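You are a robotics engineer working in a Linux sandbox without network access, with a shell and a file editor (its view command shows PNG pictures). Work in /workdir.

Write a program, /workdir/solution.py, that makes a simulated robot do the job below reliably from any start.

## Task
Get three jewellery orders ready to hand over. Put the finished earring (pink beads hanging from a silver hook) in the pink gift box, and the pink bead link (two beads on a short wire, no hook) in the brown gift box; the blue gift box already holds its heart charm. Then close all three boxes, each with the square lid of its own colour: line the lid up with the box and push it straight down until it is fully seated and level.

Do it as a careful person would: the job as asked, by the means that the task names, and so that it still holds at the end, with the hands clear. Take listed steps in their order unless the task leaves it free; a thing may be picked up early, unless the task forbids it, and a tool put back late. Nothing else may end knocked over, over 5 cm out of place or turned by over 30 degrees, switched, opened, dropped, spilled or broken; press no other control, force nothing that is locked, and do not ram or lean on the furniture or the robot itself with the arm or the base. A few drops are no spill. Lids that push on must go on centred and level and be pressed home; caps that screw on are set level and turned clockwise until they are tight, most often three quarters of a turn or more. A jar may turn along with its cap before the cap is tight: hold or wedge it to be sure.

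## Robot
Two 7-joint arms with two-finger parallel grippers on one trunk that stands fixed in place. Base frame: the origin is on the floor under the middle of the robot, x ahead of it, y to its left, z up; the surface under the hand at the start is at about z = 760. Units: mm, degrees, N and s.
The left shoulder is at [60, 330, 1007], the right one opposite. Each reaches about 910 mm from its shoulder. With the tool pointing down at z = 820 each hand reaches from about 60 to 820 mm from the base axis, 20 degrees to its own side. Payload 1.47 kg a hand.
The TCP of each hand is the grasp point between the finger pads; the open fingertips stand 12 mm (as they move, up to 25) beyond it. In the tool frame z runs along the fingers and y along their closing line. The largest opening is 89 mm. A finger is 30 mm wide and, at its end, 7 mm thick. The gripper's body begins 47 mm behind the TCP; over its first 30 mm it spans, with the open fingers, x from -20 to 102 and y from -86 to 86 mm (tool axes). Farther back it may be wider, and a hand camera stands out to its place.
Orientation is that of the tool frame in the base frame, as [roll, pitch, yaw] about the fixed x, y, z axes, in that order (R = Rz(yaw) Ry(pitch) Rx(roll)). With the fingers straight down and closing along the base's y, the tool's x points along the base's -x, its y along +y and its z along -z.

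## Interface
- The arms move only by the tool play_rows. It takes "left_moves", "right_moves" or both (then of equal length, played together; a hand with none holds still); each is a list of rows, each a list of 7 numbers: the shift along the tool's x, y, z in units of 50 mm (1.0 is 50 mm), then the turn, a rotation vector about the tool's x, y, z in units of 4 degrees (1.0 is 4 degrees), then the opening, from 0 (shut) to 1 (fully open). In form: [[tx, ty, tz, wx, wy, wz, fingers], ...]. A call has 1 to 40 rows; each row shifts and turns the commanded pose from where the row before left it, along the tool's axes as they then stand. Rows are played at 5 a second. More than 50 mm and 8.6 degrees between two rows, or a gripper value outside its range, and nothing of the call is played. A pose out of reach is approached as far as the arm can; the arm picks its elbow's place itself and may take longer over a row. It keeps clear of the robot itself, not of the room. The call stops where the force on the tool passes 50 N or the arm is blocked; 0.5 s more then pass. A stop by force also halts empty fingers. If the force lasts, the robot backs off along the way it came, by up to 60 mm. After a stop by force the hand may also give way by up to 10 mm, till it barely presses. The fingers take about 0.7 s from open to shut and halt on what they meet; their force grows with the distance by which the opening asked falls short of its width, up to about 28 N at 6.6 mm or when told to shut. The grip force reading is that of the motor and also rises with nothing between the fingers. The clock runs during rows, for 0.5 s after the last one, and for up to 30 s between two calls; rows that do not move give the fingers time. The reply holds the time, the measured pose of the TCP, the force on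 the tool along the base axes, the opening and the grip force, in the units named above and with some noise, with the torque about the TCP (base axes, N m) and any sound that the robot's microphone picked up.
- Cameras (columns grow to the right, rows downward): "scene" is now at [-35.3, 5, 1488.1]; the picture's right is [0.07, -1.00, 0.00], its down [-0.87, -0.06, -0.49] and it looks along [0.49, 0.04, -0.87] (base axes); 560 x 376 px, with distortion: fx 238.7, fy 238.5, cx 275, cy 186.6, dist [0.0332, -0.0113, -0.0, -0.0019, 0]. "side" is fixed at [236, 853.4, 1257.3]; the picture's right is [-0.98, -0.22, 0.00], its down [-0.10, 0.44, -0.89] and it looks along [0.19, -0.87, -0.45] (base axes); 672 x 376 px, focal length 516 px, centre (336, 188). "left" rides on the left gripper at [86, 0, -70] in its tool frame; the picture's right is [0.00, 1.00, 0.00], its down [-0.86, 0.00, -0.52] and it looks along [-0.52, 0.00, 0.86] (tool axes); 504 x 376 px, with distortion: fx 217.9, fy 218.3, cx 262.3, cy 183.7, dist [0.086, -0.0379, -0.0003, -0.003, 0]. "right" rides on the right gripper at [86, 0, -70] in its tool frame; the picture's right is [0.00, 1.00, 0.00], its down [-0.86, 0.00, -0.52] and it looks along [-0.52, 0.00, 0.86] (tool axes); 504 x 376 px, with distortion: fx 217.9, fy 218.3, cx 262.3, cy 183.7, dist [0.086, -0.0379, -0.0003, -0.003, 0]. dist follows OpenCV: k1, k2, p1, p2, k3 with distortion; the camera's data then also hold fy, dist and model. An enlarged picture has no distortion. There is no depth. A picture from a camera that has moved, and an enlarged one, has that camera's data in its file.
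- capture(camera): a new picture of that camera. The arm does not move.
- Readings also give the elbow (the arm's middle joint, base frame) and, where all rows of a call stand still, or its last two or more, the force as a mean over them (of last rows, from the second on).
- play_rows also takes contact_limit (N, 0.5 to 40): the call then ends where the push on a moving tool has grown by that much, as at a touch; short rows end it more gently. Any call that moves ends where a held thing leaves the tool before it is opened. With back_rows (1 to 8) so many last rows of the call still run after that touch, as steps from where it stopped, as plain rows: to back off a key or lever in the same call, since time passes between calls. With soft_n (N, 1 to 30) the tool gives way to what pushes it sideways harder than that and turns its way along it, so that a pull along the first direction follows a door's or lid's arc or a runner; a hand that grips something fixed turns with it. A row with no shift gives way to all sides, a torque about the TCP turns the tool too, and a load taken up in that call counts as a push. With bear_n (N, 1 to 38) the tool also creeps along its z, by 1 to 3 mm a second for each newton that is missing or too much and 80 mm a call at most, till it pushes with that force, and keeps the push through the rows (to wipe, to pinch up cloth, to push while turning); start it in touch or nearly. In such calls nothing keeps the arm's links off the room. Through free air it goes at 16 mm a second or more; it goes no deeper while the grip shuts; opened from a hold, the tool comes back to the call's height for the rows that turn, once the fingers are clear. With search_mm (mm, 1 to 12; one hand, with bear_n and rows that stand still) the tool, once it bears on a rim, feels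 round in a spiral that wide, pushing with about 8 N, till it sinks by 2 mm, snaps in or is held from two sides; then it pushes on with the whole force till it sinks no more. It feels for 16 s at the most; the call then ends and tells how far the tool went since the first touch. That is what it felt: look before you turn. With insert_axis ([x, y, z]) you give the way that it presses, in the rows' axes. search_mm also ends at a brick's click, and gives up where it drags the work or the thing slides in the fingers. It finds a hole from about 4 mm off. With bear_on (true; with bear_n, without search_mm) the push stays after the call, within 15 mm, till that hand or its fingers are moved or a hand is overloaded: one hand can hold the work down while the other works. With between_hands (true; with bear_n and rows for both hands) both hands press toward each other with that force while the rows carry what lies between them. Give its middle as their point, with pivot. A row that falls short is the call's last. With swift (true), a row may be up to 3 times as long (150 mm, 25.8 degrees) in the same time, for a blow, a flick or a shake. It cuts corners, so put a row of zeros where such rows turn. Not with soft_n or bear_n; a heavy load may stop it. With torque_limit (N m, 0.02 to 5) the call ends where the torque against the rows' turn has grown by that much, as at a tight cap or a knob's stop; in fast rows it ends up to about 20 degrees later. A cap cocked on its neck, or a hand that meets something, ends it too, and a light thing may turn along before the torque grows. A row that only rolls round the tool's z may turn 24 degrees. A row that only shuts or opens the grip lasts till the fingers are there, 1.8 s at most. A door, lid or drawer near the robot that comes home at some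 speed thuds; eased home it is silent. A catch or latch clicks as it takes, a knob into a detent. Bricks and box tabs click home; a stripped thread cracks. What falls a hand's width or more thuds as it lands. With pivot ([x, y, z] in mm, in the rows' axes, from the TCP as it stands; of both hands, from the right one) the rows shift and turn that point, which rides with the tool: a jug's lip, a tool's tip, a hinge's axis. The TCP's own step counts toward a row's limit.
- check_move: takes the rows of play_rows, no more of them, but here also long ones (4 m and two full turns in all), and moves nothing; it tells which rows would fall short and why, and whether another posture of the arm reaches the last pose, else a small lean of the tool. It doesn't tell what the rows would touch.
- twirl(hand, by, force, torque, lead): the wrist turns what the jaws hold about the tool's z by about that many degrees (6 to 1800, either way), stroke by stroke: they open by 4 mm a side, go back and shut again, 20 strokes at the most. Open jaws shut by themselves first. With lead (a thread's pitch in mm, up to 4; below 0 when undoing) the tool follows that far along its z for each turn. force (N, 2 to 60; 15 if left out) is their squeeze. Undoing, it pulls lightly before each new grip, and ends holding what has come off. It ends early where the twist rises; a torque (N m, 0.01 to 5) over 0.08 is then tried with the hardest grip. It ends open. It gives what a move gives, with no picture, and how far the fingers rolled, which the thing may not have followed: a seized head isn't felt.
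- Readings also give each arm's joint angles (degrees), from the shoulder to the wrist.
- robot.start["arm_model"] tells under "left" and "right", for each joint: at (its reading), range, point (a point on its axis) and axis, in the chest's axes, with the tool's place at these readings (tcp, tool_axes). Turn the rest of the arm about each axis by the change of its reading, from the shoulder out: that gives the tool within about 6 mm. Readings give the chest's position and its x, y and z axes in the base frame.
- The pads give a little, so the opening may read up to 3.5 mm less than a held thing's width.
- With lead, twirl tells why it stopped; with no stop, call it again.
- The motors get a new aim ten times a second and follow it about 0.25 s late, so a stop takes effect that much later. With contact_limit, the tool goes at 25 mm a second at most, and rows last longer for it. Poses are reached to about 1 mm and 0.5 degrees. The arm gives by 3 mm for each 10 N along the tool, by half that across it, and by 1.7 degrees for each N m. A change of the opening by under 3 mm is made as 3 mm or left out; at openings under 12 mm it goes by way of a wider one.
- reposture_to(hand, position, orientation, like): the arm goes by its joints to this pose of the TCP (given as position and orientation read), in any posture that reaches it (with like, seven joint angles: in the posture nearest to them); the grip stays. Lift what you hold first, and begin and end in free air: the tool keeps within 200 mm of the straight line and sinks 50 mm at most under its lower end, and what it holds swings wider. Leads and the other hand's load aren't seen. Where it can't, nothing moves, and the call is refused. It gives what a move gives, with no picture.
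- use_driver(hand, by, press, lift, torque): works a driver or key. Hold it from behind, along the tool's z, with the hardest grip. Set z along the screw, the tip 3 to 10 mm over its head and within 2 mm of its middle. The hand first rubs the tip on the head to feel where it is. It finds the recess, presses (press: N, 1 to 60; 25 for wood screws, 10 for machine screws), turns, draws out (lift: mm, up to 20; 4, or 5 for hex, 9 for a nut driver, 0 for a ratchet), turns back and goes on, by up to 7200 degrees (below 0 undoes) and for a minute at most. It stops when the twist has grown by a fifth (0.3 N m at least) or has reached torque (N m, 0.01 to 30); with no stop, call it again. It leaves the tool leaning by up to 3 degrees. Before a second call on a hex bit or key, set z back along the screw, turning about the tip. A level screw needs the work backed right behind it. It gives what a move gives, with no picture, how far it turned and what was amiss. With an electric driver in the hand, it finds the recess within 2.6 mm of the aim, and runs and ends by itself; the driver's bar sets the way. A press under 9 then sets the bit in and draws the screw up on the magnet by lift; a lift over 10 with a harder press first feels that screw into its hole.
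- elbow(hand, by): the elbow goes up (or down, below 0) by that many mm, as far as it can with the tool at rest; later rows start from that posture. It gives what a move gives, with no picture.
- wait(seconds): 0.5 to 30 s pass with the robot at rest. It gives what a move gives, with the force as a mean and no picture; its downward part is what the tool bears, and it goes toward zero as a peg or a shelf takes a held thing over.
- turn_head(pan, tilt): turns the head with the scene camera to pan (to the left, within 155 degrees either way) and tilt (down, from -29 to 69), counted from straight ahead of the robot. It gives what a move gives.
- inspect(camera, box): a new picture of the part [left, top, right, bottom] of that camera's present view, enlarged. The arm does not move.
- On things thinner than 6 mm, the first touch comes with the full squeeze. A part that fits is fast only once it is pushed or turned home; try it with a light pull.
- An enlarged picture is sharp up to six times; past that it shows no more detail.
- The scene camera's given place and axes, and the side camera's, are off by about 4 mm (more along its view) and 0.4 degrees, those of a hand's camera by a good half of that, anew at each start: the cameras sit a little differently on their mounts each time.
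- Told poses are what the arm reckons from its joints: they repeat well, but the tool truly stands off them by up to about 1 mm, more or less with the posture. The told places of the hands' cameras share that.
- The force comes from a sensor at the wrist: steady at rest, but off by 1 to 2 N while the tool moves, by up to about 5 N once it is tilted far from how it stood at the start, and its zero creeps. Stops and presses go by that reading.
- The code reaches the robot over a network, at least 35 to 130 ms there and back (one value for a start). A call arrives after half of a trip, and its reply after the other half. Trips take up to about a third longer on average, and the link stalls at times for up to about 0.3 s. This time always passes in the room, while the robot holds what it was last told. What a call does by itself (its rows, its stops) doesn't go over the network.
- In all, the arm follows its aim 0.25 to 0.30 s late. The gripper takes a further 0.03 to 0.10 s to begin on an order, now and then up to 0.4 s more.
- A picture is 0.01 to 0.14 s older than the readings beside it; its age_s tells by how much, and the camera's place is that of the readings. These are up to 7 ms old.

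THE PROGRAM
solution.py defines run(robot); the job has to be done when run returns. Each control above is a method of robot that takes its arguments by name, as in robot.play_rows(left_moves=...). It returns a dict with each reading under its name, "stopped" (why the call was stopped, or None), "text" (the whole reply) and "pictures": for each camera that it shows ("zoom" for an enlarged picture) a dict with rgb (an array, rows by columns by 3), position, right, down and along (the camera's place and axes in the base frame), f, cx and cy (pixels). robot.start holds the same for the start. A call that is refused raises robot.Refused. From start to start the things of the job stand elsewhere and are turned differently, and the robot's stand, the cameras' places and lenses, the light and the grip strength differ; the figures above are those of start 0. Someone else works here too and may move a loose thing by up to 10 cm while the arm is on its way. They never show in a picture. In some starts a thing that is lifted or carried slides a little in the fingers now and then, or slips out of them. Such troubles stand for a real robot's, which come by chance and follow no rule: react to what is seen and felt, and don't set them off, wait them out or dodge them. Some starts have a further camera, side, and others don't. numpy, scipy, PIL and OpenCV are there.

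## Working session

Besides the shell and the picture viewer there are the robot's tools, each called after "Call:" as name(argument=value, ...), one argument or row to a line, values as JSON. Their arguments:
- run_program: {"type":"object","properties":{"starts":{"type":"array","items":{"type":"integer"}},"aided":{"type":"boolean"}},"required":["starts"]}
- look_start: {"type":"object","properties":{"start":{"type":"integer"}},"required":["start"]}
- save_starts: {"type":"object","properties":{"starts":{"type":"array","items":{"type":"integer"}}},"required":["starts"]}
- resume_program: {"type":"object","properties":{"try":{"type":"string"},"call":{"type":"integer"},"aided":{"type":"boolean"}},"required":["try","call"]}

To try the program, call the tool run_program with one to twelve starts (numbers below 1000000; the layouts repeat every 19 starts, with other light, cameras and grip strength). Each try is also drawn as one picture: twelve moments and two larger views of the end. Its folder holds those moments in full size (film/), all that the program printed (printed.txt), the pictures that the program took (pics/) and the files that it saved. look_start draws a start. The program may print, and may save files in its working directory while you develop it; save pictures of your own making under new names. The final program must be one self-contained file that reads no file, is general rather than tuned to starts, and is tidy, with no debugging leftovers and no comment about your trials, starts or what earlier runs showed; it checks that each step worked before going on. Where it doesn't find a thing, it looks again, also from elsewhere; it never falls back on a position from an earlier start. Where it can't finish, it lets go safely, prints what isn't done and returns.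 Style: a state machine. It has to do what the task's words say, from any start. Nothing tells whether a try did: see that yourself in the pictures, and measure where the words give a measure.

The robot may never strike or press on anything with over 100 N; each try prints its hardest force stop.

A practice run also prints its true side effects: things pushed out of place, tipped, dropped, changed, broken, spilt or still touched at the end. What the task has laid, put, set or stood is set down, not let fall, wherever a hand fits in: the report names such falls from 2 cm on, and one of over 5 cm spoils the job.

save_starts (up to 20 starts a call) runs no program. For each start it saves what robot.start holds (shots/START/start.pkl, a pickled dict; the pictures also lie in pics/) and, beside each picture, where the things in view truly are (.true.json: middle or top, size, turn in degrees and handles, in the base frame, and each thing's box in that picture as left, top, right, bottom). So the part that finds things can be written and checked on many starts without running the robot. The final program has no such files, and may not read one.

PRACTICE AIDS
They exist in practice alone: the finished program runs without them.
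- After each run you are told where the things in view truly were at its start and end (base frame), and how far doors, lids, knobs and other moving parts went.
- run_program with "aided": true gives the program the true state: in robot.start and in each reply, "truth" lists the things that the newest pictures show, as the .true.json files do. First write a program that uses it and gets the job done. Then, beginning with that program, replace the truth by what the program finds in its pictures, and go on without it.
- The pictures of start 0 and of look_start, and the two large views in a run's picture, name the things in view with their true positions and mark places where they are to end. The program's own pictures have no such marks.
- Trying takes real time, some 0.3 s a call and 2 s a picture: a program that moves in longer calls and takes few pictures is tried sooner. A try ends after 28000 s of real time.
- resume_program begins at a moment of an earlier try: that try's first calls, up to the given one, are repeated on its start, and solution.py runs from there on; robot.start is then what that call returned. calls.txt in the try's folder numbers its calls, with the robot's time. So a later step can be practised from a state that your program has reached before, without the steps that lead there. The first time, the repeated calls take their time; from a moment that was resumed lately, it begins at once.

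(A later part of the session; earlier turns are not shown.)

```bash
cd /workdir && sed -n 1050,1389p solution.py
```

```text
    def is_wanted(self, jewel):
        only_one_left = self.step == "link" and not self.given_up
        return (jewel.kind == self.step or self.in_own_box(jewel)
                or only_one_left and not self.in_filled_box(jewel.pose.p))

    def sight_jewel(self, place, height, radius):
        """The pair of beads near a place; among loose beads it has to be a very clear one.

        Near a box, whose wall may hide them, a second look comes from right above.
        """
        point, seen = place.p, None
        near_box = any(apart(box.p, point) < radius + 60 for box in self.boxes.values())
        for beyond in (0, 65)[:1 + near_box]:
            self.arm.hover(point, self.arm.yaw_for(point, place.yaw, 180), height, beyond)
            self.view = self.arm.look_around(point, 75 if near_box else radius + 15)
            jewels = find_jewels(self.view, point - radius - 25, point + radius + 25, 0.5, 0.2)
            for jewel in jewels:
                crowded = len(jewels) > 1 or len(jewel.wire) > 2500
                least = 0.56 if crowded else 0.5 if jewel.kind == "link" else 0.3
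                if jewel.score > least and apart(jewel.pose.p, point) < radius:
                    seen = jewel
                    if self.is_wanted(jewel):
                        return jewel
        return seen

    def take_or_leave(self):
        """The sighted piece is taken up, unless it has fallen into its own box."""
        self.box = self.boxes[self.colour]
        return State.CHECK_JEWEL if self.in_own_box(self.jewel) else State.PICK_JEWEL

    def find_jewel(self):
        """Follow the best lead, and see from close by whether it is the wanted piece."""
        lead = max(self.open_leads(), key=lambda lead: lead.score + 0.1 * (lead.kind == self.step))
        self.take_arm(lead.pose.p, self.boxes[self.colour].p)
        self.jewel = self.sight_jewel(lead.pose, LOOK + 25, 35)
        if self.jewel and self.is_wanted(self.jewel):
            return self.take_or_leave()
        self.false_leads.append(lead.pose.p)
        if self.jewel or self.setbacks:
            return State.CHOOSE
        raise Setback("it is not where the head camera saw it")

    def find_dropped(self):
        """Look from two sides at the place where the piece left the fingers."""
        self.arm.go(self.arm.above(self.arm.pose, LOOK + 25))
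        self.arm.asked = FULL_OPENING
        for yaw in (0, 90):
            self.jewel = self.sight_jewel(Pose.level(self.lost_at, yaw), LOOK + 25, 60)
            if self.jewel and self.is_wanted(self.jewel):
                return self.take_or_leave()
        return State.SURVEY

    def surroundings(self):
        """The clutter and the boxes round the sighted beads, and the height they may lie at."""
        beads = self.jewel.pose
        stem = 6.0 * (self.step == "earring")
        own = beads.apply(block(8 + stem, 4.5, -3, 3) + [stem, 0, 0])
        boxes = [box for _, box in find_boxes(self.view, beads.p - 100, beads.p + 100, True)]
        view = self.view.without(own, *(box.apply(BOX_SOLID) for box in boxes))
        clutter = Clutter(view, beads.p - 45, beads.p + 45, 0.5)
        clutter.layer = cv2.GaussianBlur(clutter.layer, (0, 0), 2.0)
        flanks = [clutter.at(beads.apply(patch(9, y, y + 4))).sum() for y in (-9, 5)]
        on_top = min(flanks) > 12 and len(self.failed_grasps) % 2 == 0
        if on_top:                      # the beads lie on a thing, and the fingers may stand on it
            clutter.layer[:] = 0
        if on_top or len(self.failed_grasps) > 2:
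            return clutter, boxes, 6.0 + len(self.failed_grasps) / 2
        inside = any(outside(box, BOX_HALF, beads.p) < 0 for box in boxes)
        return clutter, boxes, 2.2 + BOX_WALL * inside

    def plan_grasp(self):
        """Where the fingertips come down round the beads, clear of all that lies near.

        Gives their middle, the hand's yaw, the opening, and how high they may be met.
        """
        beads = self.jewel.pose
        yaw = self.arm.yaw_for(beads.p, beads.yaw, 180)
        clutter, boxes, leeway = self.surroundings()
        options = []
        for opening, turn in product((18.0, 13.0), range(-30, 31, 10)):
            stance = self.arm.stance(beads.p, yaw + turn, finger_reach(opening))
            soles, shanks = (stance.r.apply(patch(FINGER_HALF, -half, half))
                             for half in (opening / 2 + 7, opening / 2 + 13))
            play = opening / 2 - BEAD_RADIUS - 2.0 - 6 * abs(np.sin(np.radians(turn)))
            for along, across in product(range(-14, 15, 2), (-play, 0, play)[:3 * (play > 0)]):
                shift = stance.r.apply([along, across, 0])
                centre = beads.p + shift
                lifted = -(soles + shift)[:, 2].min()
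                walls = sum(np.count_nonzero(np.abs(outside(box, BOX_HALF, centre + shanks)) < 3)
                            for box in boxes)
                cost = (clutter.at(centre + soles).sum() + (along / 7) ** 4 + (turn / 12) ** 2
                        + 0.4 * across ** 2 + 0.8 * (18 - opening) + 3 * lifted ** 2 + 3 * walls
                        + sum(40 for failed in self.failed_grasps if apart(failed, centre) < 4))
                options.append((cost, centre, yaw + turn, opening, leeway - soles[:, 2].min()))
        return min(options, key=lambda option: option[0])[1:]

    def pick_jewel(self):
        """Feel down to the bench round the beads, and take the piece by them."""
        arm, point = self.arm, self.jewel.pose.p
        self.jewel = self.sight_jewel(self.jewel.pose, LOOK - 10, 25)
        if self.jewel is None or apart(self.jewel.pose.p, point) > 8:
            raise Setback("the beads are gone")
        centre, yaw, opening, leeway = self.plan_grasp()
        self.failed_grasps.append(centre)
        down = arm.stance(at_height(centre, TABLE), yaw, finger_reach(opening))
        arm.grip(opening)
        arm.go(down.moved(40 * UP))
        met = arm.touch(down.moved(8 * UP), step=5) or arm.touch(down.moved(-7 * UP), 2.5, 1.0)
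        if not met or arm.tips[2] > TABLE + leeway:
            raise Setback("the fingers did not get down to the beads")
        slope_across = abs(down.r.apply([0, 1.0, 0])[2])
        arm.grip(0.0, sink=(opening / 2 - BEAD_RADIUS) * slope_across)
        for aside in (3.0, -3.0, 3.0):
            if arm.opening > BEAD_FLATS:    # held by their corners they may roll out of the grip
                arm.grip(14.0, aside=aside)
                arm.grip(0.0)
        if not 3.5 < arm.opening < 6.9:
            arm.grip(opening)
            raise Setback("the fingers did not close on the beads")
        self.failed_grasps.pop()
        self.load = Load(arm.pose.inverse() * self.jewel.pose, self.jewel.pose)
        self.leads = [lead for lead in self.leads if apart(lead.pose.p, point) > 30]
        arm.go(arm.pose.moved(20 * UP), step=6)
        return State.PUT_JEWEL

    def put_jewel(self):
        """Lay the piece on the floor of its box; a hook that props it up is drawn flat."""
        arm = self.arm
        hook = 1.0 if self.step == "earring" else 0.0
        self.approach_box(RIM + 10 + 22 * hook + finger_reach(0), beyond=0)
        draw = -14 * self.load.in_hand.r.apply([hook, 0, 0])[0]
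        end = np.clip(0.8 * draw - self.load.in_hand.p[0], -14, 14)
        spot = self.box.apply([np.clip(end - draw, -15, 15), 0, 0])
        floor = self.rim - BOX_HEIGHT + BOX_WALL
        down = arm.stance(at_height(spot, floor), self.box.yaw, finger_reach(0))
        arm.go(down.moved((arm.tips[2] - floor) * UP), step=15)
        if not arm.touch(down.moved(6 * UP), step=4):
            arm.touch(down.moved(-3 * UP), step=1)
        if floor + 4.5 < arm.tips[2] < self.rim - 4:
            arm.move(arm.pose.moved(draw * heading(self.box.yaw)), step=1.5, bear_n=3)
            arm.touch(arm.pose.moved((floor - 2.5 - arm.tips[2]) * UP), step=1.5)
        if arm.tips[2] > self.rim - 4:
            raise Setback("the fingers did not get down into the box")
        self.let_go(15.0)
        return State.CHECK_JEWEL

    def check_jewel(self):
        """Look into the box, from a second side if need be."""
        for turn in (0, 90):
            self.arm.hover(self.box.p, self.arm.yaw_for(self.box.p, self.box.yaw + turn, 180),
                           LOOK + 10, beyond=60)
            view = self.arm.look(self.box.apply(1.3 * BOX_SOLID))
            jewels = find_jewels(view, self.box.p - 55, self.box.p + 55, 0.5, 0.35)
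            for _, box in find_boxes(view, self.box.p - 70, self.box.p + 70, True, [self.box]):
                if apart(box.p, self.box.p) < 40 and any(
                        outside(box, BOX_HALF - 3, jewel.pose.p) < 0 for jewel in jewels):
                    return self.next_step()
        self.false_leads.append(self.box.p)
        raise Setback("it is not to be seen in its box")

    # Lids
    def sight_lid(self, point, radius):
        view = self.arm.look_around(point, radius)
        return find_lid(view, self.colour, point - radius - 30, point + radius + 30, close=True)

    def find_lid(self):
        """Stand over the lid, in line with it, till two looks at it agree."""
        lid, last = self.lids[self.colour], None
        for _ in range(5):
            self.take_arm(lid.p, self.boxes[self.colour].p)
            roomy = self.roomy_yaw(self.lids[self.colour])
            yaw = roomy + wrap(lid.yaw - roomy, 90)
            raised = lid.p[2] > LID_LYING + 5
            self.arm.hover(lid.p, yaw, lid.p[2] + 63 - 12 * bool(last), beyond=60 * raised)
            lid = self.sight_lid(lid.p, 55) or self.sight_lid(lid.p, 150)
            if lid is None:
                break
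            if apart(lid.p, self.lids[self.colour].p) > 20:
                self.lids[self.colour] = lid
            elif last and apart(lid.p, last.p) < 1.0:
                self.lid = lid * Pose.level(np.zeros(3), 90 * round(wrap(yaw - lid.yaw) / 90))
                if abs(lid.p[2] - self.seat) < 3 and lid.tilt < 5:
                    self.box = Pose.level(at_height(lid.p, self.rim), self.lid.yaw)
                    return State.PRESS_LID
                return State.PICK_LID
            last = lid
        raise Setback("the lid is not where it was")

    def pick_lid(self):
        """Take the lid by its sides, the hand pitched if the lid or its box lies far off."""
        arm, box = self.arm, self.boxes[self.colour]
        pitch = arm.pitch_for(self.lid.p, self.lid.yaw)
        if arm.reaches(box.p, EASY_LEAN):
            pitch = max(pitch, arm.pitch_for(box.p, self.roomy_yaw(box)), key=abs)
        top = self.lid if self.lid.tilt > 2 else Pose.level(self.lid.p, self.lid.yaw)
        depth = LID_HEIGHT - 2.5 - 0.7 * FINGER_HALF * abs(np.sin(np.radians(pitch)))
        down = (top * Pose(-depth * UP, Rotation.from_euler("y", pitch, degrees=True))
                * Pose.level(finger_reach(2 * LID_HALF) * UP, 0))
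        lift = top.r.apply(UP)
        self.failed_grasps.append(down.p)
        arm.grip(LID_OPENING)
        arm.go(down.moved(35 * lift))
        if not arm.touch(down.moved(14 * lift), step=5):
            arm.touch(down, step=3)
        if arm.pose.p[2] > down.p[2] + 3:
            raise Setback("the fingers did not get down beside the lid")
        for tighter in range(3):
            arm.grip(LID_GRIP - tighter)
            if arm.squeeze > 0.6 and arm.opening < 2 * LID_HALF + 2:
                break
            arm.grip(LID_OPENING)
        else:
            raise Setback("the fingers did not close on the lid alone")
        self.failed_grasps.pop()
        lying = self.lid.p[2] < LID_LYING + 5
        self.load = Load(arm.pose.inverse() * self.lid,
                         self.lid if lying else Pose.level(self.free_spot(), 0))
        del self.lids[self.colour]
        arm.go(arm.pose.moved(15 * UP), step=6)
        return State.ALIGN_LID

    def measure_held_lid(self):
        fit = fit_lid(self.view, self.held(), self.colour, FREE, self.arm.opening)
        if fit.share < 0.7:
            raise Setback("the lid is not to be seen in the hand")
        self.load.in_hand = self.arm.pose.inverse() * fit.pose
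        return fit.pose

    def lid_has_shifted(self):
        """Whether the lid has left the place in the fingers where it was last measured."""
        held = self.held()
        fit = refit_lid(self.arm.look(held.apply(1.15 * LID_SOLID)), held, FREE, self.arm.opening)
        shift = np.abs(fit.pose.apply(LID_SOLID) - held.apply(LID_SOLID)).max()
        return fit.share < 0.75 or shift > 1.5

    def lid_over_box(self, gap):
        """The hand's pose that holds the lid level and in line, its edge so far over the rim."""
        return self.box.moved((gap + LID_HEIGHT) * UP) * self.load.in_hand.inverse()

    def align_lid(self):
        """Measure lid and box in one picture, and bring the lid level and square over the rim."""
        arm = self.arm
        self.approach_box(RIM + 14 + LID_HEIGHT - self.load.in_hand.p[2], beyond=40)
        arm.go(self.lid_over_box(12), step=15)
        arm.go(self.lid_over_box(3), step=5)
        edge = self.load.in_hand.apply(block(BOX_HALF, BOX_HALF, -LID_HEIGHT, -LID_HEIGHT))
        arm.settle(self.lid_over_box(3), edge)
        if self.lid_has_shifted():
            raise Setback("the lid slid in the fingers", State.ALIGN_LID)
        return State.PUSH_LID

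    def push_lid(self):
        """Slide the lid on. If it keeps catching, it is let go to centre itself under the press."""
        arm = self.arm
        if not (arm.touch(arm.pose.moved(-6 * UP), 4.0) or self.lid_has_shifted()):
            arm.touch(self.lid_over_box(BOX_WALL - LID_HEIGHT), 4.0)
        elif self.setbacks % 3 < 2:
            arm.go(arm.pose.moved(12 * UP), step=4)
            raise Setback("the lid caught on the rim", State.ALIGN_LID)
        self.let_go(LID_OPENING - 2)
        return State.PRESS_LID

    def press_lid(self):
        """Press the lid's middle straight down with shut fingers, and feel how low it sits."""
        arm = self.arm
        down = arm.stance(at_height(self.box.p, self.seat), self.box.yaw, finger_reach(0))
        arm.grip(0.0)
        arm.go(down.moved(16 * UP))
        if not arm.touch(down.moved(-4 * UP), step=1.5):
            raise Setback("no lid is to be felt on the box")
        arm.play([[0] * 6] * 8, bear_n=PRESS)
        top = arm.tips[2] - FINGER_HALF * np.sin(np.radians(down.tilt))
        arm.move(down.moved(20 * UP), step=8)
        arm.asked = FULL_OPENING
        if top > self.seat + 1.0:
            self.lids[self.colour] = Pose.level(at_height(self.box.p, top), self.box.yaw)
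            raise Setback("the lid does not go home", State.FIND_LID)
        return State.CHECK_LID

    def check_lid(self):
        """See that the lid lies level at its seated height."""
        self.arm.hover(self.box.p, self.box.yaw, LOOK + 10, beyond=60)
        view = self.arm.look_around(self.box.p, 55)
        home = Pose.level(at_height(self.box.p, self.seat), self.box.yaw)
        for width in (2 * LID_HALF, LID_GRIP):
            fit = fit_lid(view, home, self.colour, FREE, width)
            if fit.share > 0.8 and is_seated(fit.pose, self.seat):
                return self.next_step()
        lid = find_lid(view, self.colour, home.p - 85, home.p + 85, close=True)
        if lid is None:
            raise Setback("the lid is not to be seen on its box")
        if is_seated(lid, self.seat):
            return self.next_step()
        self.lids[self.colour] = lid
        raise Setback("the lid is not seated", State.FIND_LID)

    # Trouble
    def set_down(self):
        """Lay what the hand may still hold on the bench."""
        arm, load = self.arm, self.load
        self.load = None
        spot = load.lay_at.p
        try:
            arm.hover(spot, arm.yaw_for(spot, (load.lay_at * load.in_hand.inverse()).yaw, 180),
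                      RIM + 45, step=25)
        finally:
            arm.touch(arm.pose.moved((TABLE + 12 - arm.tips[2]) * UP), step=4)
            arm.touch(arm.pose.moved((TABLE + 1 - arm.tips[2]) * UP))

    def recover(self):
        """Empty the hand and begin the step anew, or give it up after too many setbacks."""
        arm = self.arm
        slipped = self.load and arm.opening < BEAD_RADIUS
        self.lost_at = at_height(arm.tips, TABLE)
        if self.load:
            self.set_down()
        if arm.opening < LID_OPENING - 3:
            arm.grip(arm.opening + 8)
        if self.setbacks >= TRIES:
            self.given_up += [step for step in self.todo if step in (self.step, self.colour)]
            self.todo = [self.step] + [step for step in self.todo if step not in self.given_up]
            self.next_step()
        elif slipped:
            return State.FIND_DROPPED
        return State.SURVEY if self.todo else State.FINISH

    def finish(self):
        for arm in self.arms:
            with suppress(self.robot.Refused):
                arm.park()
        undone = self.given_up + self.todo
        for step in undone:
            print(f"Not done: the {step} is not in its box." if step in ORDERS
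                  else f"Not done: the {step} box is not closed.")
        if not undone:
            print("Both pieces are packed and all three boxes are closed.")


def run(robot):
    Job(robot).run()
```

Call:
run_program(
  starts=[156,157,158,159,160,161,162,163,164,165,166,167],
)

```text
start 156: the program ran to its end; ended at 287 s after 212 calls; force stops 1, the hardest at 50 N; side effects: none; picture: runs/045_start156/film.png
truly, at the start (base frame, mm): bead link middle [523.0, 31.0, 763.0], turned -62.0 degrees; gift box middle [469.0, -85.0, 773.0], turned 144.0 degrees; gift box middle [564.0, -234.0, 773.0], turned -78.0 degrees; gift box lid middle [565.0, -336.0, 766.0], turned -6.0 degrees; gift box lid middle [572.0, -111.0, 766.0], turned -82.0 degrees; gift box lid middle [601.0, 485.0, 766.0], turned 33.0 degrees; gift box middle [530.0, 110.0, 773.0], turned -90.0 degrees; bead drop middle [438.0, -340.0, 763.0], turned to -60.6 degrees (shut -125.0, open 125.0); heart charm middle [539.0, 110.0, 762.0], turned -90.0 degrees; sponge middle [680.0, -480.0, 776.0]; round-nose pliers handle middle [632.0, -55.0, 766.0], turned to -0.0 degrees (shut 0.0, open 15.0); sorting dish middle [700.0, -200.0, 772.0], turned -90.0 degrees; brass bangle middle [720.0, -370.0, 762.0], turned -90.0 degrees; round-nose pliers middle [657.0, -52.0, 766.0], turned -90.0 degrees; steel bangle middle [750.0, -285.0, 762.0], turned -90.0 degrees
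truly, at the end (base frame, mm): gift box middle [469.0, -83.0, 773.0], turned 145.0 degrees; gift box middle [565.0, -234.0, 773.0], turned -78.0 degrees; gift box lid middle [565.0, -234.0, 781.0], turned 12.0 degrees; gift box lid middle [469.0, -84.0, 781.0], turned 55.0 degrees; gift box lid middle [531.0, 108.0, 781.0], turned -90.0 degrees; gift box middle [531.0, 108.0, 773.0], turned -90.0 degrees
truly, parts that move: bead drop turns from -125 (shut) to 125 (open) degrees: -60.6 at the start, -68.1 to 21.1 on the way, -18 at the end; round-nose pliers handle turns from 0 (shut) to 15 (open) degrees: -0 at the start, -0 to -0 on the way, -0 at the end; kitchen scale tare button slides from 0 (shut) to 2 (open) mm: -0 at the start, -0 to -0 on the way, -0 at the end; cleaner time key slides from 0 (shut) to 2 (open) mm: -0 at the start, -0 to -0 on the way, -0 at the end; flat-nose pliers handle turns from 0 (shut) to 24 (open) degrees: -0 at the start, -0 to -0 on the way, -0 at the end
earring: it slipped out of the fingers
blue: the lid slid in the fingers
Both pieces are packed and all three boxes are closed.

start 157: the program ran to its end; ended at 266 s after 183 calls; force stops 0; side effects: none; picture: runs/045_start157/film.png
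truly, at the start (base frame, mm): bead link middle [527.0, 206.0, 763.0], turned 67.0 degrees; gift box middle [342.0, 95.0, 773.0], turned -124.0 degrees; gift box middle [458.0, -1.0, 773.0], turned 100.0 degrees; gift box lid middle [485.0, -352.0, 766.0], turned 143.0 degrees; gift box lid middle [337.0, -167.0, 766.0], turned 28.0 degrees; gift box lid middle [377.0, 266.0, 766.0], turned -5.0 degrees; gift box middle [480.0, 110.0, 773.0], turned -90.0 degrees; heart charm middle [489.0, 110.0, 762.0], turned -90.0 degrees; round-nose pliers handle middle [582.0, -55.0, 766.0], turned to -0.0 degrees (shut 0.0, open 15.0); sorting dish middle [650.0, -200.0, 772.0], turned -90.0 degrees; round-nose pliers middle [607.0, -52.0, 766.0], turned -90.0 degrees; steel bangle middle [700.0, -285.0, 762.0], turned -90.0 degrees; brass bangle middle [670.0, -370.0, 762.0], turned -90.0 degrees; sorting dish middle [630.0, 380.0, 772.0], turned -90.0 degrees; sponge middle [630.0, -480.0, 776.0]
truly, at the end (base frame, mm): gift box middle [342.0, 95.0, 773.0], turned -124.0 degrees; gift box middle [458.0, -2.0, 773.0], turned 100.0 degrees; gift box lid middle [458.0, -1.0, 781.0], turned -80.0 degrees; gift box lid middle [342.0, 95.0, 781.0], turned 146.0 degrees; gift box lid middle [480.0, 109.0, 781.0], turned -180.0 degrees; gift box middle [481.0, 109.0, 773.0], turned -90.0 degrees; kitchen scale tare button middle [574.0, 615.0, 779.0], slid to -0.0 (shut 0.0, open 2.0); sponge middle [630.0, -480.0, 776.0]
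truly, parts that move: round-nose pliers handle turns from 0 (shut) to 15 (open) degrees: -0 at the start, -0 to -0 on the way, -0 at the end; kitchen scale tare button slides from 0 (shut) to 2 (open) mm: -0 at the start, -0 to -0 on the way, -0 at the end; cleaner time key slides from 0 (shut) to 2 (open) mm: -0 at the start, -0 to -0 on the way, -0 at the end; cleaner start key slides from 0 (shut) to 2 (open) mm: -0 at the start, -0 to -0 on the way, -0 at the end; cleaner lid turns from 0 (shut) to 100 (open) degrees: -0 at the start, -0 to -0 on the way, -0 at the end; bead drop turns from -125 (shut) to 125 (open) degrees: -60.6 at the start, -66 to -13.4 on the way, -40.5 at the end; flat-nose pliers handle turns from 0 (shut) to 24 (open) degrees: -0 at the start, -0 to -0 on the way, -0 at the end; pin end turns from 0 (shut) to 85 (open) degrees: -0 at the start, -0 to -0 on the way, -0 at the end
pink: the lid caught on the rim
brown: the lid caught on the rim
Both pieces are packed and all three boxes are closed.

start 158: the program ran to its end; ended at 285 s after 221 calls; force stops 0; side effects: none; picture: runs/045_start158/film.png
truly, at the start (base frame, mm): gift box middle [374.0, 157.0, 773.0], turned 135.0 degrees; bead earring middle [467.0, -420.0, 761.0], turned 168.0 degrees; gift box middle [676.0, 6.0, 773.0], turned -82.0 degrees; gift box lid middle [512.0, -77.0, 766.0], turned -122.0 degrees; gift box lid middle [341.0, -187.0, 766.0], turned 71.0 degrees; gift box lid middle [510.0, 314.0, 766.0], turned -26.0 degrees; gift box middle [480.0, 110.0, 773.0], turned -90.0 degrees; heart charm middle [489.0, 110.0, 762.0], turned -90.0 degrees; round-nose pliers handle middle [582.0, -55.0, 766.0], turned to -0.0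 degrees (shut 0.0, open 15.0); round-nose pliers middle [607.0, -52.0, 766.0], turned -90.0 degrees; sorting dish middle [650.0, -200.0, 772.0], turned -90.0 degrees; bead drop middle [468.0, -404.0, 763.0], turned to -60.6 degrees (shut -125.0, open 125.0); steel bangle middle [700.0, -285.0, 762.0], turned -90.0 degrees; sorting dish middle [630.0, 380.0, 772.0], turned -90.0 degrees; brass bangle middle [670.0, -370.0, 762.0], turned -90.0 degrees
truly, at the end (base frame, mm): gift box middle [374.0, 157.0, 773.0], turned 135.0 degrees; bead earring middle [683.0, -3.0, 763.0], turned -174.0 degrees; gift box middle [676.0, 4.0, 773.0], turned -82.0 degrees; gift box lid middle [676.0, 4.0, 781.0], turned -172.0 degrees; gift box lid middle [374.0, 157.0, 781.0], turned 45.0 degrees; gift box lid middle [480.0, 107.0, 781.0], turned -90.0 degrees; gift box middle [480.0, 108.0, 773.0], turned -90.0 degrees; kitchen scale tare button middle [574.0, 615.0, 779.0], slid to -0.0 (shut 0.0, open 2.0); sponge middle [630.0, -480.0, 776.0]
truly, parts that move: round-nose pliers handle turns from 0 (shut) to 15 (open) degrees: -0 at the start, -0 to -0 on the way, -0 at the end; bead drop turns from -125 (shut) to 125 (open) degrees: -60.6 at the start, -68.9 to 31.7 on the way, -26 at the end; kitchen scale tare button slides from 0 (shut) to 2 (open) mm: -0 at the start, -0 to -0 on the way, -0 at the end; cleaner time key slides from 0 (shut) to 2 (open) mm: -0 at the start, -0 to -0 on the way, -0 at the end; flat-nose pliers handle turns from 0 (shut) to 24 (open) degrees: -0 at the start, -0 to -0 on the way, -0 at the end; hook eye turns from 0 (shut) to 70 (open) degrees: -0 at the start, -0 to -0 on the way, -0 at the end
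blue: the lid caught on the rim
blue: the lid caught on the rim
blue: the lid does not go home
Both pieces are packed and all three boxes are closed.

start 159: the program ran to its end; ended at 206 s after 162 calls; force stops 0; side effects: none; picture: runs/045_start159/film.png
truly, at the start (base frame, mm): gift box middle [433.0, -281.0, 773.0], turned 170.0 degrees; gift box middle [578.0, -257.0, 773.0], turned -131.0 degrees; gift box lid middle [504.0, -387.0, 766.0], turned 135.0 degrees; gift box lid middle [540.0, -138.0, 766.0], turned -66.0 degrees; gift box lid middle [560.0, 251.0, 766.0], turned 34.0 degrees; gift box middle [530.0, 110.0, 773.0], turned -90.0 degrees; heart charm middle [539.0, 110.0, 762.0], turned -90.0 degrees; sponge middle [680.0, -480.0, 776.0]; brass bangle middle [720.0, -370.0, 762.0], turned -90.0 degrees; water jug middle [730.0, -625.0, 832.0], turned -70.0 degrees; round-nose pliers handle middle [632.0, -55.0, 766.0], turned to -0.0 degrees (shut 0.0, open 15.0); sorting dish middle [700.0, -200.0, 772.0], turned -90.0 degrees; steel bangle middle [750.0, -285.0, 762.0], turned -90.0 degrees; round-nose pliers middle [657.0, -52.0, 766.0], turned -90.0 degrees
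truly, at the end (base frame, mm): gift box middle [434.0, -281.0, 773.0], turned 171.0 degrees; gift box middle [571.0, -249.0, 773.0], turned -133.0 degrees; gift box lid middle [571.0, -249.0, 781.0], turned 137.0 degrees; gift box lid middle [435.0, -280.0, 781.0], turned -99.0 degrees; gift box lid middle [530.0, 109.0, 781.0], turned 0.0 degrees; gift box middle [530.0, 109.0, 773.0], turned -90.0 degrees; kitchen scale tare button middle [624.0, 615.0, 779.0], slid to -0.0 (shut 0.0, open 2.0)
truly, parts that move: round-nose pliers handle turns from 0 (shut) to 15 (open) degrees: -0 at the start, -0 to -0 on the way, -0 at the end; kitchen scale tare button slides from 0 (shut) to 2 (open) mm: -0 at the start, -0 to -0 on the way, -0 at the end; cleaner time key slides from 0 (shut) to 2 (open) mm: -0 at the start, -0 to -0 on the way, -0 at the end; cleaner start key slides from 0 (shut) to 2 (open) mm: -0 at the start, -0 to -0 on the way, -0 at the end; cleaner lid turns from 0 (shut) to 100 (open) degrees: -0 at the start, -0 to -0 on the way, -0 at the end; bead drop turns from -125 (shut) to 125 (open) degrees: -43.9 at the start, -43.9 to 7.9 on the way, -6.5 at the end; flat-nose pliers handle turns from 0 (shut) to 24 (open) degrees: -0 at the start, -0 to -0 on the way, -0 at the end
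Both pieces are packed and all three boxes are closed.

start 160: the program ran to its end; ended at 257 s after 175 calls; force stops 0; side effects: none; picture: runs/045_start160/film.png
truly, at the start (base frame, mm): bead link middle [709.0, 261.0, 763.0], turned -119.0 degrees; gift box middle [514.0, -100.0, 773.0], turned -87.0 degrees; gift box middle [611.0, -122.0, 773.0], turned -20.0 degrees; gift box lid middle [575.0, -401.0, 766.0], turned 58.0 degrees; gift box lid middle [542.0, -269.0, 766.0], turned -177.0 degrees; gift box lid middle [505.0, 181.0, 766.0], turned 118.0 degrees; gift box middle [580.0, 60.0, 773.0], turned -90.0 degrees; round-nose pliers handle middle [682.0, -105.0, 766.0], turned to -0.0 degrees (shut 0.0, open 15.0); round-nose pliers middle [707.0, -102.0, 766.0], turned -90.0 degrees; sorting dish middle [750.0, -250.0, 772.0], turned -90.0 degrees; kitchen scale tare button middle [674.0, 565.0, 779.0], slid to -0.0 (shut 0.0, open 2.0); heart charm middle [589.0, 60.0, 762.0], turned -90.0 degrees
truly, at the end (base frame, mm): gift box middle [513.0, -100.0, 773.0], turned -87.0 degrees; gift box middle [613.0, -121.0, 773.0], turned -20.0 degrees; gift box lid middle [613.0, -121.0, 781.0], turned 71.0 degrees; gift box lid middle [513.0, -101.0, 781.0], turned -87.0 degrees; gift box lid middle [580.0, 60.0, 781.0], turned 90.0 degrees; gift box middle [581.0, 60.0, 773.0], turned -90.0 degrees
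truly, parts that move: round-nose pliers handle turns from 0 (shut) to 15 (open) degrees: -0 at the start, -0 to -0 on the way, -0 at the end; kitchen scale tare button slides from 0 (shut) to 2 (open) mm: -0 at the start, -0 to -0 on the way, -0 at the end; bead drop turns from -125 (shut) to 125 (open) degrees: -60.6 at the start, -60.6 to -15.1 on the way, -32.7 at the end; cleaner time key slides from 0 (shut) to 2 (open) mm: -0 at the start, -0 to -0 on the way, -0 at the end; top drawer unit drawer slides from 0 (shut) to 455 (open) mm: 0 at the start, 0 to 0 on the way, 0 at the end; flat-nose pliers handle turns from 0 (shut) to 24 (open) degrees: -0 at the start, -0 to -0 on the way, -0 at the end; pin end turns from 0 (shut) to 85 (open) degrees: -0 at the start, -0 to -0 on the way, -0 at the end; pin end turns from 0 (shut) to 85 (open) degrees: -0 at the start, -0 to -0 on the way, -0 at the end
earring: the fingers did not get down to the beads
Both pieces are packed and all three boxes are closed.

start 161: the program ran to its end; ended at 274 s after 196 calls; force stops 0; side effects: none; picture: runs/045_start161/film.png
truly, at the start (base frame, mm): gift box middle [483.0, -109.0, 773.0], turned 165.0 degrees; gift box middle [475.0, 80.0, 773.0], turned -61.0 degrees; gift box lid middle [634.0, -26.0, 766.0], turned -11.0 degrees; gift box lid middle [472.0, -212.0, 766.0], turned -105.0 degrees; gift box lid middle [613.0, 420.0, 766.0], turned 3.0 degrees; gift box middle [580.0, 110.0, 773.0], turned -90.0 degrees; heart charm middle [589.0, 110.0, 762.0], turned -90.0 degrees; round-nose pliers handle middle [682.0, -55.0, 766.0], turned to -0.0 degrees (shut 0.0, open 15.0); bead drop middle [632.0, -432.0, 763.0], turned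 to -60.6 degrees (shut -125.0, open 125.0); round-nose pliers middle [707.0, -52.0, 766.0], turned -90.0 degrees; sorting dish middle [750.0, -200.0, 772.0], turned -90.0 degrees; sorting dish middle [730.0, 380.0, 772.0], turned -90.0 degrees
truly, at the end (base frame, mm): gift box middle [484.0, -110.0, 773.0], turned 165.0 degrees; gift box middle [475.0, 80.0, 773.0], turned -61.0 degrees; gift box lid middle [476.0, 81.0, 781.0], turned -61.0 degrees; gift box lid middle [484.0, -109.0, 781.0], turned -15.0 degrees; gift box lid middle [580.0, 109.0, 781.0], turned -90.0 degrees; gift box middle [580.0, 110.0, 773.0], turned -90.0 degrees
truly, parts that move: round-nose pliers handle turns from 0 (shut) to 15 (open) degrees: -0 at the start, -0 to -0 on the way, -0 at the end; bead drop turns from -125 (shut) to 125 (open) degrees: -60.6 at the start, -63.1 to -14.5 on the way, -42.3 at the end; flat-nose pliers handle turns from 0 (shut) to 24 (open) degrees: -0 at the start, -0 to -0 on the way, -0 at the end; cleaner time key slides from 0 (shut) to 2 (open) mm: -0 at the start, -0 to -0 on the way, -0 at the end; top drawer unit drawer slides from 0 (shut) to 455 (open) mm: 0 at the start, 0 to 0 on the way, 0 at the end; kitchen scale tare button slides from 0 (shut) to 2 (open) mm: -0 at the start, -0 to -0 on the way, -0 at the end
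brown: the right arm was stopped: stopped in row 5 (right hand): the held thing left the tool; the commanded pose is now the measured one
Both pieces are packed and all three boxes are closed.

start 162: the program ran to its end; ended at 234 s after 172 calls; force stops 0; side effects: none; picture: runs/045_start162/film.png
truly, at the start (base frame, mm): gift box middle [484.0, -112.0, 773.0], turned -79.0 degrees; gift box middle [376.0, 160.0, 773.0], turned -160.0 degrees; gift box lid middle [521.0, -258.0, 766.0], turned 85.0 degrees; gift box lid middle [446.0, 44.0, 766.0], turned -121.0 degrees; gift box lid middle [362.0, 341.0, 766.0], turned 118.0 degrees; gift box middle [480.0, 160.0, 773.0], turned -90.0 degrees; heart charm middle [489.0, 160.0, 762.0], turned -90.0 degrees; round-nose pliers handle middle [582.0, -5.0, 766.0], turned to -0.0 degrees (shut 0.0, open 15.0); round-nose pliers middle [607.0, -2.0, 766.0], turned -90.0 degrees; sorting dish middle [650.0, -150.0, 772.0], turned -90.0 degrees; bead drop middle [537.0, -359.0, 763.0], turned to -60.6 degrees (shut -125.0, open 125.0); steel bangle middle [700.0, -235.0, 762.0], turned -90.0 degrees; brass bangle middle [670.0, -320.0, 762.0], turned -90.0 degrees; sorting dish middle [630.0, 430.0, 772.0], turned -90.0 degrees; sponge middle [630.0, -430.0, 776.0]; heart charm middle [800.0, -72.0, 770.0], turned 20.0 degrees
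truly, at the end (base frame, mm): gift box middle [487.0, -111.0, 773.0], turned -78.0 degrees; gift box middle [377.0, 162.0, 773.0], turned -160.0 degrees; gift box lid middle [376.0, 162.0, 781.0], turned 110.0 degrees; gift box lid middle [487.0, -111.0, 781.0], turned -168.0 degrees; gift box lid middle [480.0, 159.0, 781.0], turned 90.0 degrees; gift box middle [481.0, 159.0, 773.0], turned -90.0 degrees; kitchen scale tare button middle [574.0, 665.0, 779.0], slid to -0.0 (shut 0.0, open 2.0); sponge middle [630.0, -430.0, 776.0]; sorting dish middle [630.0, 430.0, 772.0], turned -90.0 degrees; water jug middle [680.0, -575.0, 832.0], turned -70.0 degrees
truly, parts that move: round-nose pliers handle turns from 0 (shut) to 15 (open) degrees: -0 at the start, -0 to -0 on the way, -0 at the end; bead drop turns from -125 (shut) to 125 (open) degrees: -60.6 at the start, -65.8 to -15.3 on the way, -42.1 at the end; kitchen scale tare button slides from 0 (shut) to 2 (open) mm: -0 at the start, -0 to -0 on the way, -0 at the end; cleaner time key slides from 0 (shut) to 2 (open) mm: -0 at the start, -0 to -0 on the way, -0 at the end; flat-nose pliers handle turns from 0 (shut) to 24 (open) degrees: -0 at the start, -0 to -0 on the way, -0 at the end; hook eye turns from 0 (shut) to 70 (open) degrees: -0 at the start, -0 to -0 on the way, -0 at the end; hook eye turns from 0 (shut) to 70 (open) degrees: -0 at the start, -0 to -0 on the way, -0 at the end; hook eye turns from 0 (shut) to 70 (open) degrees: -0 at the start, -0 to -0 on the way, -0 at the end
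brown: the lid caught on the rim
Both pieces are packed and all three boxes are closed.

start 163: the program ran to its end; ended at 237 s after 177 calls; force stops 0; side effects: none; picture: runs/045_start163/film.png
truly, at the start (base frame, mm): gift box middle [356.0, -111.0, 773.0], turned 22.0 degrees; gift box middle [473.0, -60.0, 773.0], turned -84.0 degrees; gift box lid middle [480.0, -372.0, 766.0], turned -113.0 degrees; gift box lid middle [347.0, -237.0, 766.0], turned 131.0 degrees; gift box lid middle [575.0, 484.0, 766.0], turned -17.0 degrees; gift box middle [480.0, 110.0, 773.0], turned -90.0 degrees; heart charm middle [489.0, 110.0, 762.0], turned -90.0 degrees; bead drop middle [569.0, -165.0, 763.0], turned to -60.6 degrees (shut -125.0, open 125.0); sorting dish middle [650.0, -200.0, 772.0], turned -90.0 degrees; round-nose pliers handle middle [582.0, -55.0, 766.0], turned to -0.0 degrees (shut 0.0, open 15.0); round-nose pliers middle [607.0, -52.0, 766.0], turned -90.0 degrees; steel bangle middle [700.0, -285.0, 762.0], turned -90.0 degrees; brass bangle middle [670.0, -370.0, 762.0], turned -90.0 degrees; sponge middle [630.0, -480.0, 776.0]; sorting dish middle [630.0, 380.0, 772.0], turned -90.0 degrees; heart charm middle [800.0, -122.0, 770.0], turned 20.0 degrees
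truly, at the end (base frame, mm): gift box middle [357.0, -109.0, 773.0], turned 22.0 degrees; gift box middle [474.0, -60.0, 773.0], turned -84.0 degrees; gift box lid middle [474.0, -60.0, 781.0], turned 6.0 degrees; gift box lid middle [357.0, -109.0, 781.0], turned -158.0 degrees; gift box lid middle [481.0, 109.0, 781.0], turned -90.0 degrees; gift box middle [481.0, 109.0, 773.0], turned -90.0 degrees; kitchen scale tare button middle [574.0, 615.0, 779.0], slid to -0.0 (shut 0.0, open 2.0); sponge middle [630.0, -480.0, 776.0]
truly, parts that move: bead drop turns from -125 (shut) to 125 (open) degrees: -60.6 at the start, -60.6 to -13.1 on the way, -33.2 at the end; round-nose pliers handle turns from 0 (shut) to 15 (open) degrees: -0 at the start, -0 to -0 on the way, -0 at the end; kitchen scale tare button slides from 0 (shut) to 2 (open) mm: -0 at the start, -0 to -0 on the way, -0 at the end; flat-nose pliers handle turns from 0 (shut) to 24 (open) degrees: -0 at the start, -0 to -0 on the way, -0 at the end; hook eye turns from 0 (shut) to 70 (open) degrees: -0 at the start, -0 to -0 on the way, -0 at the end; cleaner time key slides from 0 (shut) to 2 (open) mm: -0 at the start, -0 to -0 on the way, -0 at the end
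pink: the lid slid in the fingers
blue: the lid caught on the rim
Both pieces are packed and all three boxes are closed.

start 164: the program ran to its end; ended at 232 s after 171 calls; force stops 0; side effects: none; picture: runs/045_start164/film.png
truly, at the start (base frame, mm): gift box middle [452.0, 15.0, 773.0], turned 161.0 degrees; gift box middle [623.0, 34.0, 773.0], turned 118.0 degrees; gift box lid middle [684.0, -315.0, 766.0], turned -121.0 degrees; gift box lid middle [487.0, -287.0, 766.0], turned -166.0 degrees; gift box lid middle [542.0, 495.0, 766.0], turned -19.0 degrees; gift box middle [580.0, 160.0, 773.0], turned -90.0 degrees; kitchen scale tare button middle [674.0, 665.0, 779.0], slid to -0.0 (shut 0.0, open 2.0); round-nose pliers handle middle [682.0, -5.0, 766.0], turned to -0.0 degrees (shut 0.0, open 15.0); sorting dish middle [750.0, -150.0, 772.0], turned -90.0 degrees
truly, at the end (base frame, mm): gift box middle [453.0, 16.0, 773.0], turned 161.0 degrees; gift box middle [622.0, 34.0, 773.0], turned 118.0 degrees; gift box lid middle [621.0, 33.0, 781.0], turned -152.0 degrees; gift box lid middle [453.0, 15.0, 781.0], turned -109.0 degrees; gift box lid middle [581.0, 160.0, 781.0], turned 0.0 degrees; gift box middle [581.0, 160.0, 773.0], turned -90.0 degrees
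truly, parts that move: kitchen scale tare button slides from 0 (shut) to 2 (open) mm: -0 at the start, -0 to -0 on the way, -0 at the end; round-nose pliers handle turns from 0 (shut) to 15 (open) degrees: -0 at the start, -0 to -0 on the way, -0 at the end; flat-nose pliers handle turns from 0 (shut) to 24 (open) degrees: -0 at the start, -0 to -0 on the way, -0 at the end; bead drop turns from -125 (shut) to 125 (open) degrees: -60.6 at the start, -60.6 to -13.3 on the way, -40.4 at the end; cleaner time key slides from 0 (shut) to 2 (open) mm: -0 at the start, -0 to -0 on the way, -0 at the end; top drawer unit drawer slides from 0 (shut) to 455 (open) mm: 0 at the start, 0 to 0 on the way, 0 at the end
brown: the lid caught on the rim
Both pieces are packed and all three boxes are closed.

start 165: the program ran to its end; ended at 224 s after 168 calls; force stops 0; side effects: none; picture: runs/045_start165/film.png
truly, at the start (base frame, mm): gift box middle [389.0, 26.0, 773.0], turned -91.0 degrees; gift box middle [493.0, -4.0, 773.0], turned 80.0 degrees; gift box lid middle [535.0, -248.0, 766.0], turned -6.0 degrees; gift box lid middle [384.0, -107.0, 766.0], turned 162.0 degrees; gift box lid middle [373.0, 312.0, 766.0], turned -153.0 degrees; gift box middle [480.0, 110.0, 773.0], turned -90.0 degrees; heart charm middle [489.0, 110.0, 762.0], turned -90.0 degrees; round-nose pliers handle middle [582.0, -55.0, 766.0], turned to -0.0 degrees (shut 0.0, open 15.0); sorting dish middle [650.0, -200.0, 772.0], turned -90.0 degrees; round-nose pliers middle [607.0, -52.0, 766.0], turned -90.0 degrees; steel bangle middle [700.0, -285.0, 762.0], turned -90.0 degrees; brass bangle middle [670.0, -370.0, 762.0], turned -90.0 degrees; sponge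 middle [630.0, -480.0, 776.0]
truly, at the end (base frame, mm): gift box middle [390.0, 27.0, 773.0], turned -91.0 degrees; gift box middle [495.0, -3.0, 773.0], turned 80.0 degrees; gift box lid middle [494.0, -3.0, 781.0], turned 80.0 degrees; gift box lid middle [390.0, 27.0, 781.0], turned 179.0 degrees; gift box lid middle [480.0, 109.0, 781.0], turned 180.0 degrees; gift box middle [481.0, 109.0, 773.0], turned -90.0 degrees; kitchen scale tare button middle [574.0, 615.0, 779.0], slid to -0.0 (shut 0.0, open 2.0); sponge middle [630.0, -480.0, 776.0]
truly, parts that move: round-nose pliers handle turns from 0 (shut) to 15 (open) degrees: -0 at the start, -0 to -0 on the way, -0 at the end; kitchen scale tare button slides from 0 (shut) to 2 (open) mm: -0 at the start, -0 to -0 on the way, -0 at the end; cleaner time key slides from 0 (shut) to 2 (open) mm: -0 at the start, -0 to -0 on the way, -0 at the end; cleaner start key slides from 0 (shut) to 2 (open) mm: -0 at the start, -0 to -0 on the way, -0 at the end; bead drop turns from -125 (shut) to 125 (open) degrees: -60.6 at the start, -60.6 to -12.3 on the way, -40.3 at the end; flat-nose pliers handle turns from 0 (shut) to 24 (open) degrees: -0 at the start, -0 to -0 on the way, -0 at the end
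pink: the lid caught on the rim
Both pieces are packed and all three boxes are closed.

start 166: the program ran to its end; ended at 225 s after 161 calls; force stops 0; side effects: none; picture: runs/045_start166/film.png
truly, at the start (base frame, mm): bead link middle [574.0, 223.0, 763.0], turned 100.0 degrees; gift box middle [418.0, -70.0, 773.0], turned 109.0 degrees; gift box middle [376.0, 97.0, 773.0], turned 22.0 degrees; gift box lid middle [552.0, -292.0, 766.0], turned 107.0 degrees; gift box lid middle [530.0, -147.0, 766.0], turned -163.0 degrees; gift box lid middle [434.0, 456.0, 766.0], turned -85.0 degrees; gift box middle [480.0, 110.0, 773.0], turned -90.0 degrees; heart charm middle [489.0, 110.0, 762.0], turned -90.0 degrees; bead drop middle [369.0, -336.0, 763.0], turned to -60.6 degrees (shut -125.0, open 125.0); round-nose pliers handle middle [582.0, -55.0, 766.0], turned to -0.0 degrees (shut 0.0, open 15.0); round-nose pliers middle [607.0, -52.0, 766.0], turned -90.0 degrees; sorting dish middle [650.0, -200.0, 772.0], turned -90.0 degrees
truly, at the end (base frame, mm): bead link middle [419.0, -70.0, 765.0], turned 107.0 degrees; gift box middle [419.0, -70.0, 773.0], turned 109.0 degrees; gift box middle [376.0, 98.0, 773.0], turned 23.0 degrees; gift box lid middle [377.0, 99.0, 781.0], turned -157.0 degrees; gift box lid middle [420.0, -69.0, 781.0], turned -161.0 degrees; gift box lid middle [480.0, 110.0, 781.0], turned 180.0 degrees; gift box middle [480.0, 110.0, 773.0], turned -90.0 degrees; kitchen scale tare button middle [574.0, 615.0, 779.0], slid to -0.0 (shut 0.0, open 2.0); sponge middle [630.0, -480.0, 776.0]
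truly, parts that move: bead drop turns from -125 (shut) to 125 (open) degrees: -60.6 at the start, -60.6 to -16.1 on the way, -37 at the end; round-nose pliers handle turns from 0 (shut) to 15 (open) degrees: -0 at the start, -0 to -0 on the way, -0 at the end; kitchen scale tare button slides from 0 (shut) to 2 (open) mm: -0 at the start, -0 to -0 on the way, -0 at the end; flat-nose pliers handle turns from 0 (shut) to 24 (open) degrees: -0 at the start, -0 to -0 on the way, -0 at the end; pin end turns from 0 (shut) to 85 (open) degrees: -0 at the start, -0 to -0 on the way, -0 at the end; pin end turns from 0 (shut) to 85 (open) degrees: -0 at the start, -0 to -0 on the way, -0 at the end; pin end turns from 0 (shut) to 85 (open) degrees: -0 at the start, -0 to -0 on the way, -0 at the end; pin end turns from 0 (shut) to 85 (open) degrees: -0 at the start, -0 to -0 on the way, -0 at the end
Both pieces are packed and all three boxes are closed.

start 167: the program ran to its end; ended at 216 s after 157 calls; force stops 0; side effects: none; picture: runs/045_start167/film.png
truly, at the start (base frame, mm): gift box middle [409.0, 47.0, 773.0], turned 35.0 degrees; gift box middle [583.0, -32.0, 773.0], turned 160.0 degrees; gift box lid middle [585.0, -344.0, 766.0], turned -160.0 degrees; gift box lid middle [413.0, -100.0, 766.0], turned -172.0 degrees; gift box lid middle [475.0, 233.0, 766.0], turned -133.0 degrees; gift box middle [530.0, 110.0, 773.0], turned -90.0 degrees; round-nose pliers handle middle [632.0, -55.0, 766.0], turned to -0.0 degrees (shut 0.0, open 15.0); round-nose pliers middle [657.0, -52.0, 766.0], turned -90.0 degrees; sorting dish middle [700.0, -200.0, 772.0], turned -90.0 degrees; kitchen scale tare button middle [624.0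, 615.0, 779.0], slid to -0.0 (shut 0.0, open 2.0); heart charm middle [539.0, 110.0, 762.0], turned -90.0 degrees; steel bangle middle [750.0, -285.0, 762.0], turned -90.0 degrees; brass bangle middle [720.0, -370.0, 762.0], turned -90.0 degrees
truly, at the end (base frame, mm): gift box middle [409.0, 48.0, 773.0], turned 36.0 degrees; gift box middle [584.0, -31.0, 773.0], turned 160.0 degrees; gift box lid middle [584.0, -31.0, 781.0], turned -109.0 degrees; gift box lid middle [408.0, 48.0, 781.0], turned 126.0 degrees; gift box lid middle [531.0, 109.0, 781.0], turned 180.0 degrees; gift box middle [531.0, 109.0, 773.0], turned -90.0 degrees; kitchen scale tare button middle [624.0, 615.0, 779.0], slid to -0.0 (shut 0.0, open 2.0)
truly, parts that move: round-nose pliers handle turns from 0 (shut) to 15 (open) degrees: -0 at the start, -0 to -0 on the way, -0 at the end; kitchen scale tare button slides from 0 (shut) to 2 (open) mm: -0 at the start, -0 to -0 on the way, -0 at the end; bead drop turns from -125 (shut) to 125 (open) degrees: -60.6 at the start, -60.6 to -10.9 on the way, -22.3 at the end; flat-nose pliers handle turns from 0 (shut) to 24 (open) degrees: -0 at the start, -0 to -0 on the way, -0 at the end
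Both pieces are packed and all three boxes are closed.
```

```bash
cd /workdir && ls runs/045_start156 && ls runs/045_start156/pics | head -100 | tr '\n' ' ' && echo && cut -c1-220 runs/045_start156/calls.txt | sed -n 1,75p
```

```text
calls.txt
film
film.png
pics
printed.txt
solution.py
000_left.json 000_left.png 000_right.json 000_right.png 000_scene.json 000_scene.png 000_side.json 000_side.png 005_zoom.json 005_zoom.png 006_zoom.json 006_zoom.png 007_zoom.json 007_zoom.png 008_zoom.json 008_zoom.png 009_zoom.json 009_zoom.png 010_zoom.json 010_zoom.png 013_zoom.json 013_zoom.png 014_zoom.json 014_zoom.png 016_zoom.json 016_zoom.png 028_zoom.json 028_zoom.png 038_zoom.json 038_zoom.png 040_zoom.json 040_zoom.png 043_zoom.json 043_zoom.png 045_zoom.json 045_zoom.png 051_zoom.json 051_zoom.png 052_zoom.json 052_zoom.png 053_zoom.json 053_zoom.png 054_zoom.json 054_zoom.png 055_zoom.json 055_zoom.png 056_zoom.json 056_zoom.png 059_zoom.json 059_zoom.png 061_zoom.json 061_zoom.png 071_zoom.json 071_zoom.png 073_zoom.json 073_zoom.png 083_zoom.json 083_zoom.png 090_zoom.json 090_zoom.png 091_zoom.json 091_zoom.png 093_zoom.json 093_zoom.png 094_zoom.json 094_zoom.png 104_zoom.json 104_zoom.png 106_zoom.json 106_zoom.png 114_zoom.json 114_zoom.png 115_zoom.json 115_zoom.png 121_zoom.json 121_zoom.png 124_zoom.json 124_zoom.png 133_zoom.json 133_zoom.png 135_zoom.json 135_zoom.png 141_zoom.json 141_zoom.png 143_zoom.json 143_zoom.png 154_zoom.json 154_zoom.png 156_zoom.json 156_zoom.png 158_zoom.json 158_zoom.png 168_zoom.json 168_zoom.png 170_zoom.json 170_zoom.png 175_zoom.json 175_zoom.png 177_zoom.json 177_zoom.png 
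1 4.2 s reposture_to
2 10.4 s reposture_to
3 11.5 s turn_head
4 11.6 s inspect
5 11.7 s inspect
6 11.8 s inspect
7 11.9 s inspect
8 12.0 s inspect
9 12.1 s inspect
10 19.9 s play_rows
11 20.0 s inspect
12 20.1 s inspect
13 21.2 s play_rows
14 21.3 s inspect
15 23.2 s play_rows
16 24.1 s play_rows
17 26.1 s play_rows
18 28.6 s play_rows
19 30.0 s play_rows
20 31.7 s play_rows
21 32.6 s play_rows
22 34.0 s play_rows
23 36.5 s play_rows
24 36.6 s inspect
25 38.8 s play_rows
26 41.3 s play_rows
27 43.0 s play_rows
28 44.2 s play_rows
29 45.3 s play_rows
30 50.1 s play_rows
31 50.2 s inspect
32 52.1 s play_rows
33 52.2 s inspect
34 56.1 s play_rows
35 56.2 s inspect
36 57.9 s play_rows
37 58.0 s inspect
38 59.7 s play_rows
39 61.1 s play_rows
40 63.0 s reposture_to
41 64.1 s turn_head
42 64.2 s inspect
43 64.3 s inspect
44 64.4 s inspect
45 64.5 s inspect
46 64.6 s inspect
47 64.7 s inspect
48 72.5 s play_rows
49 72.6 s inspect
50 73.7 s play_rows
51 73.7 s inspect
52 75.7 s play_rows
53 76.5 s play_rows
54 78.5 s play_rows
55 81.2 s play_rows
56 82.6 s play_rows
57 84.0 s play_rows
58 86.5 s play_rows
59 86.5 s inspect
60 87.5 s play_rows
61 87.6 s inspect
62 88.6 s play_rows
63 91.6 s play_rows
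64 94.3 s play_rows
65 96.8 s play_rows
66 98.0 s play_rows
67 99.6 s play_rows
68 100.7 s play_rows
69 100.7 s inspect
70 102.4 s play_rows
71 103.8 s play_rows
72 105.6 s reposture_to
73 109.6 s play_rows
74 109.7 s inspect
75 109.8 s inspect
```

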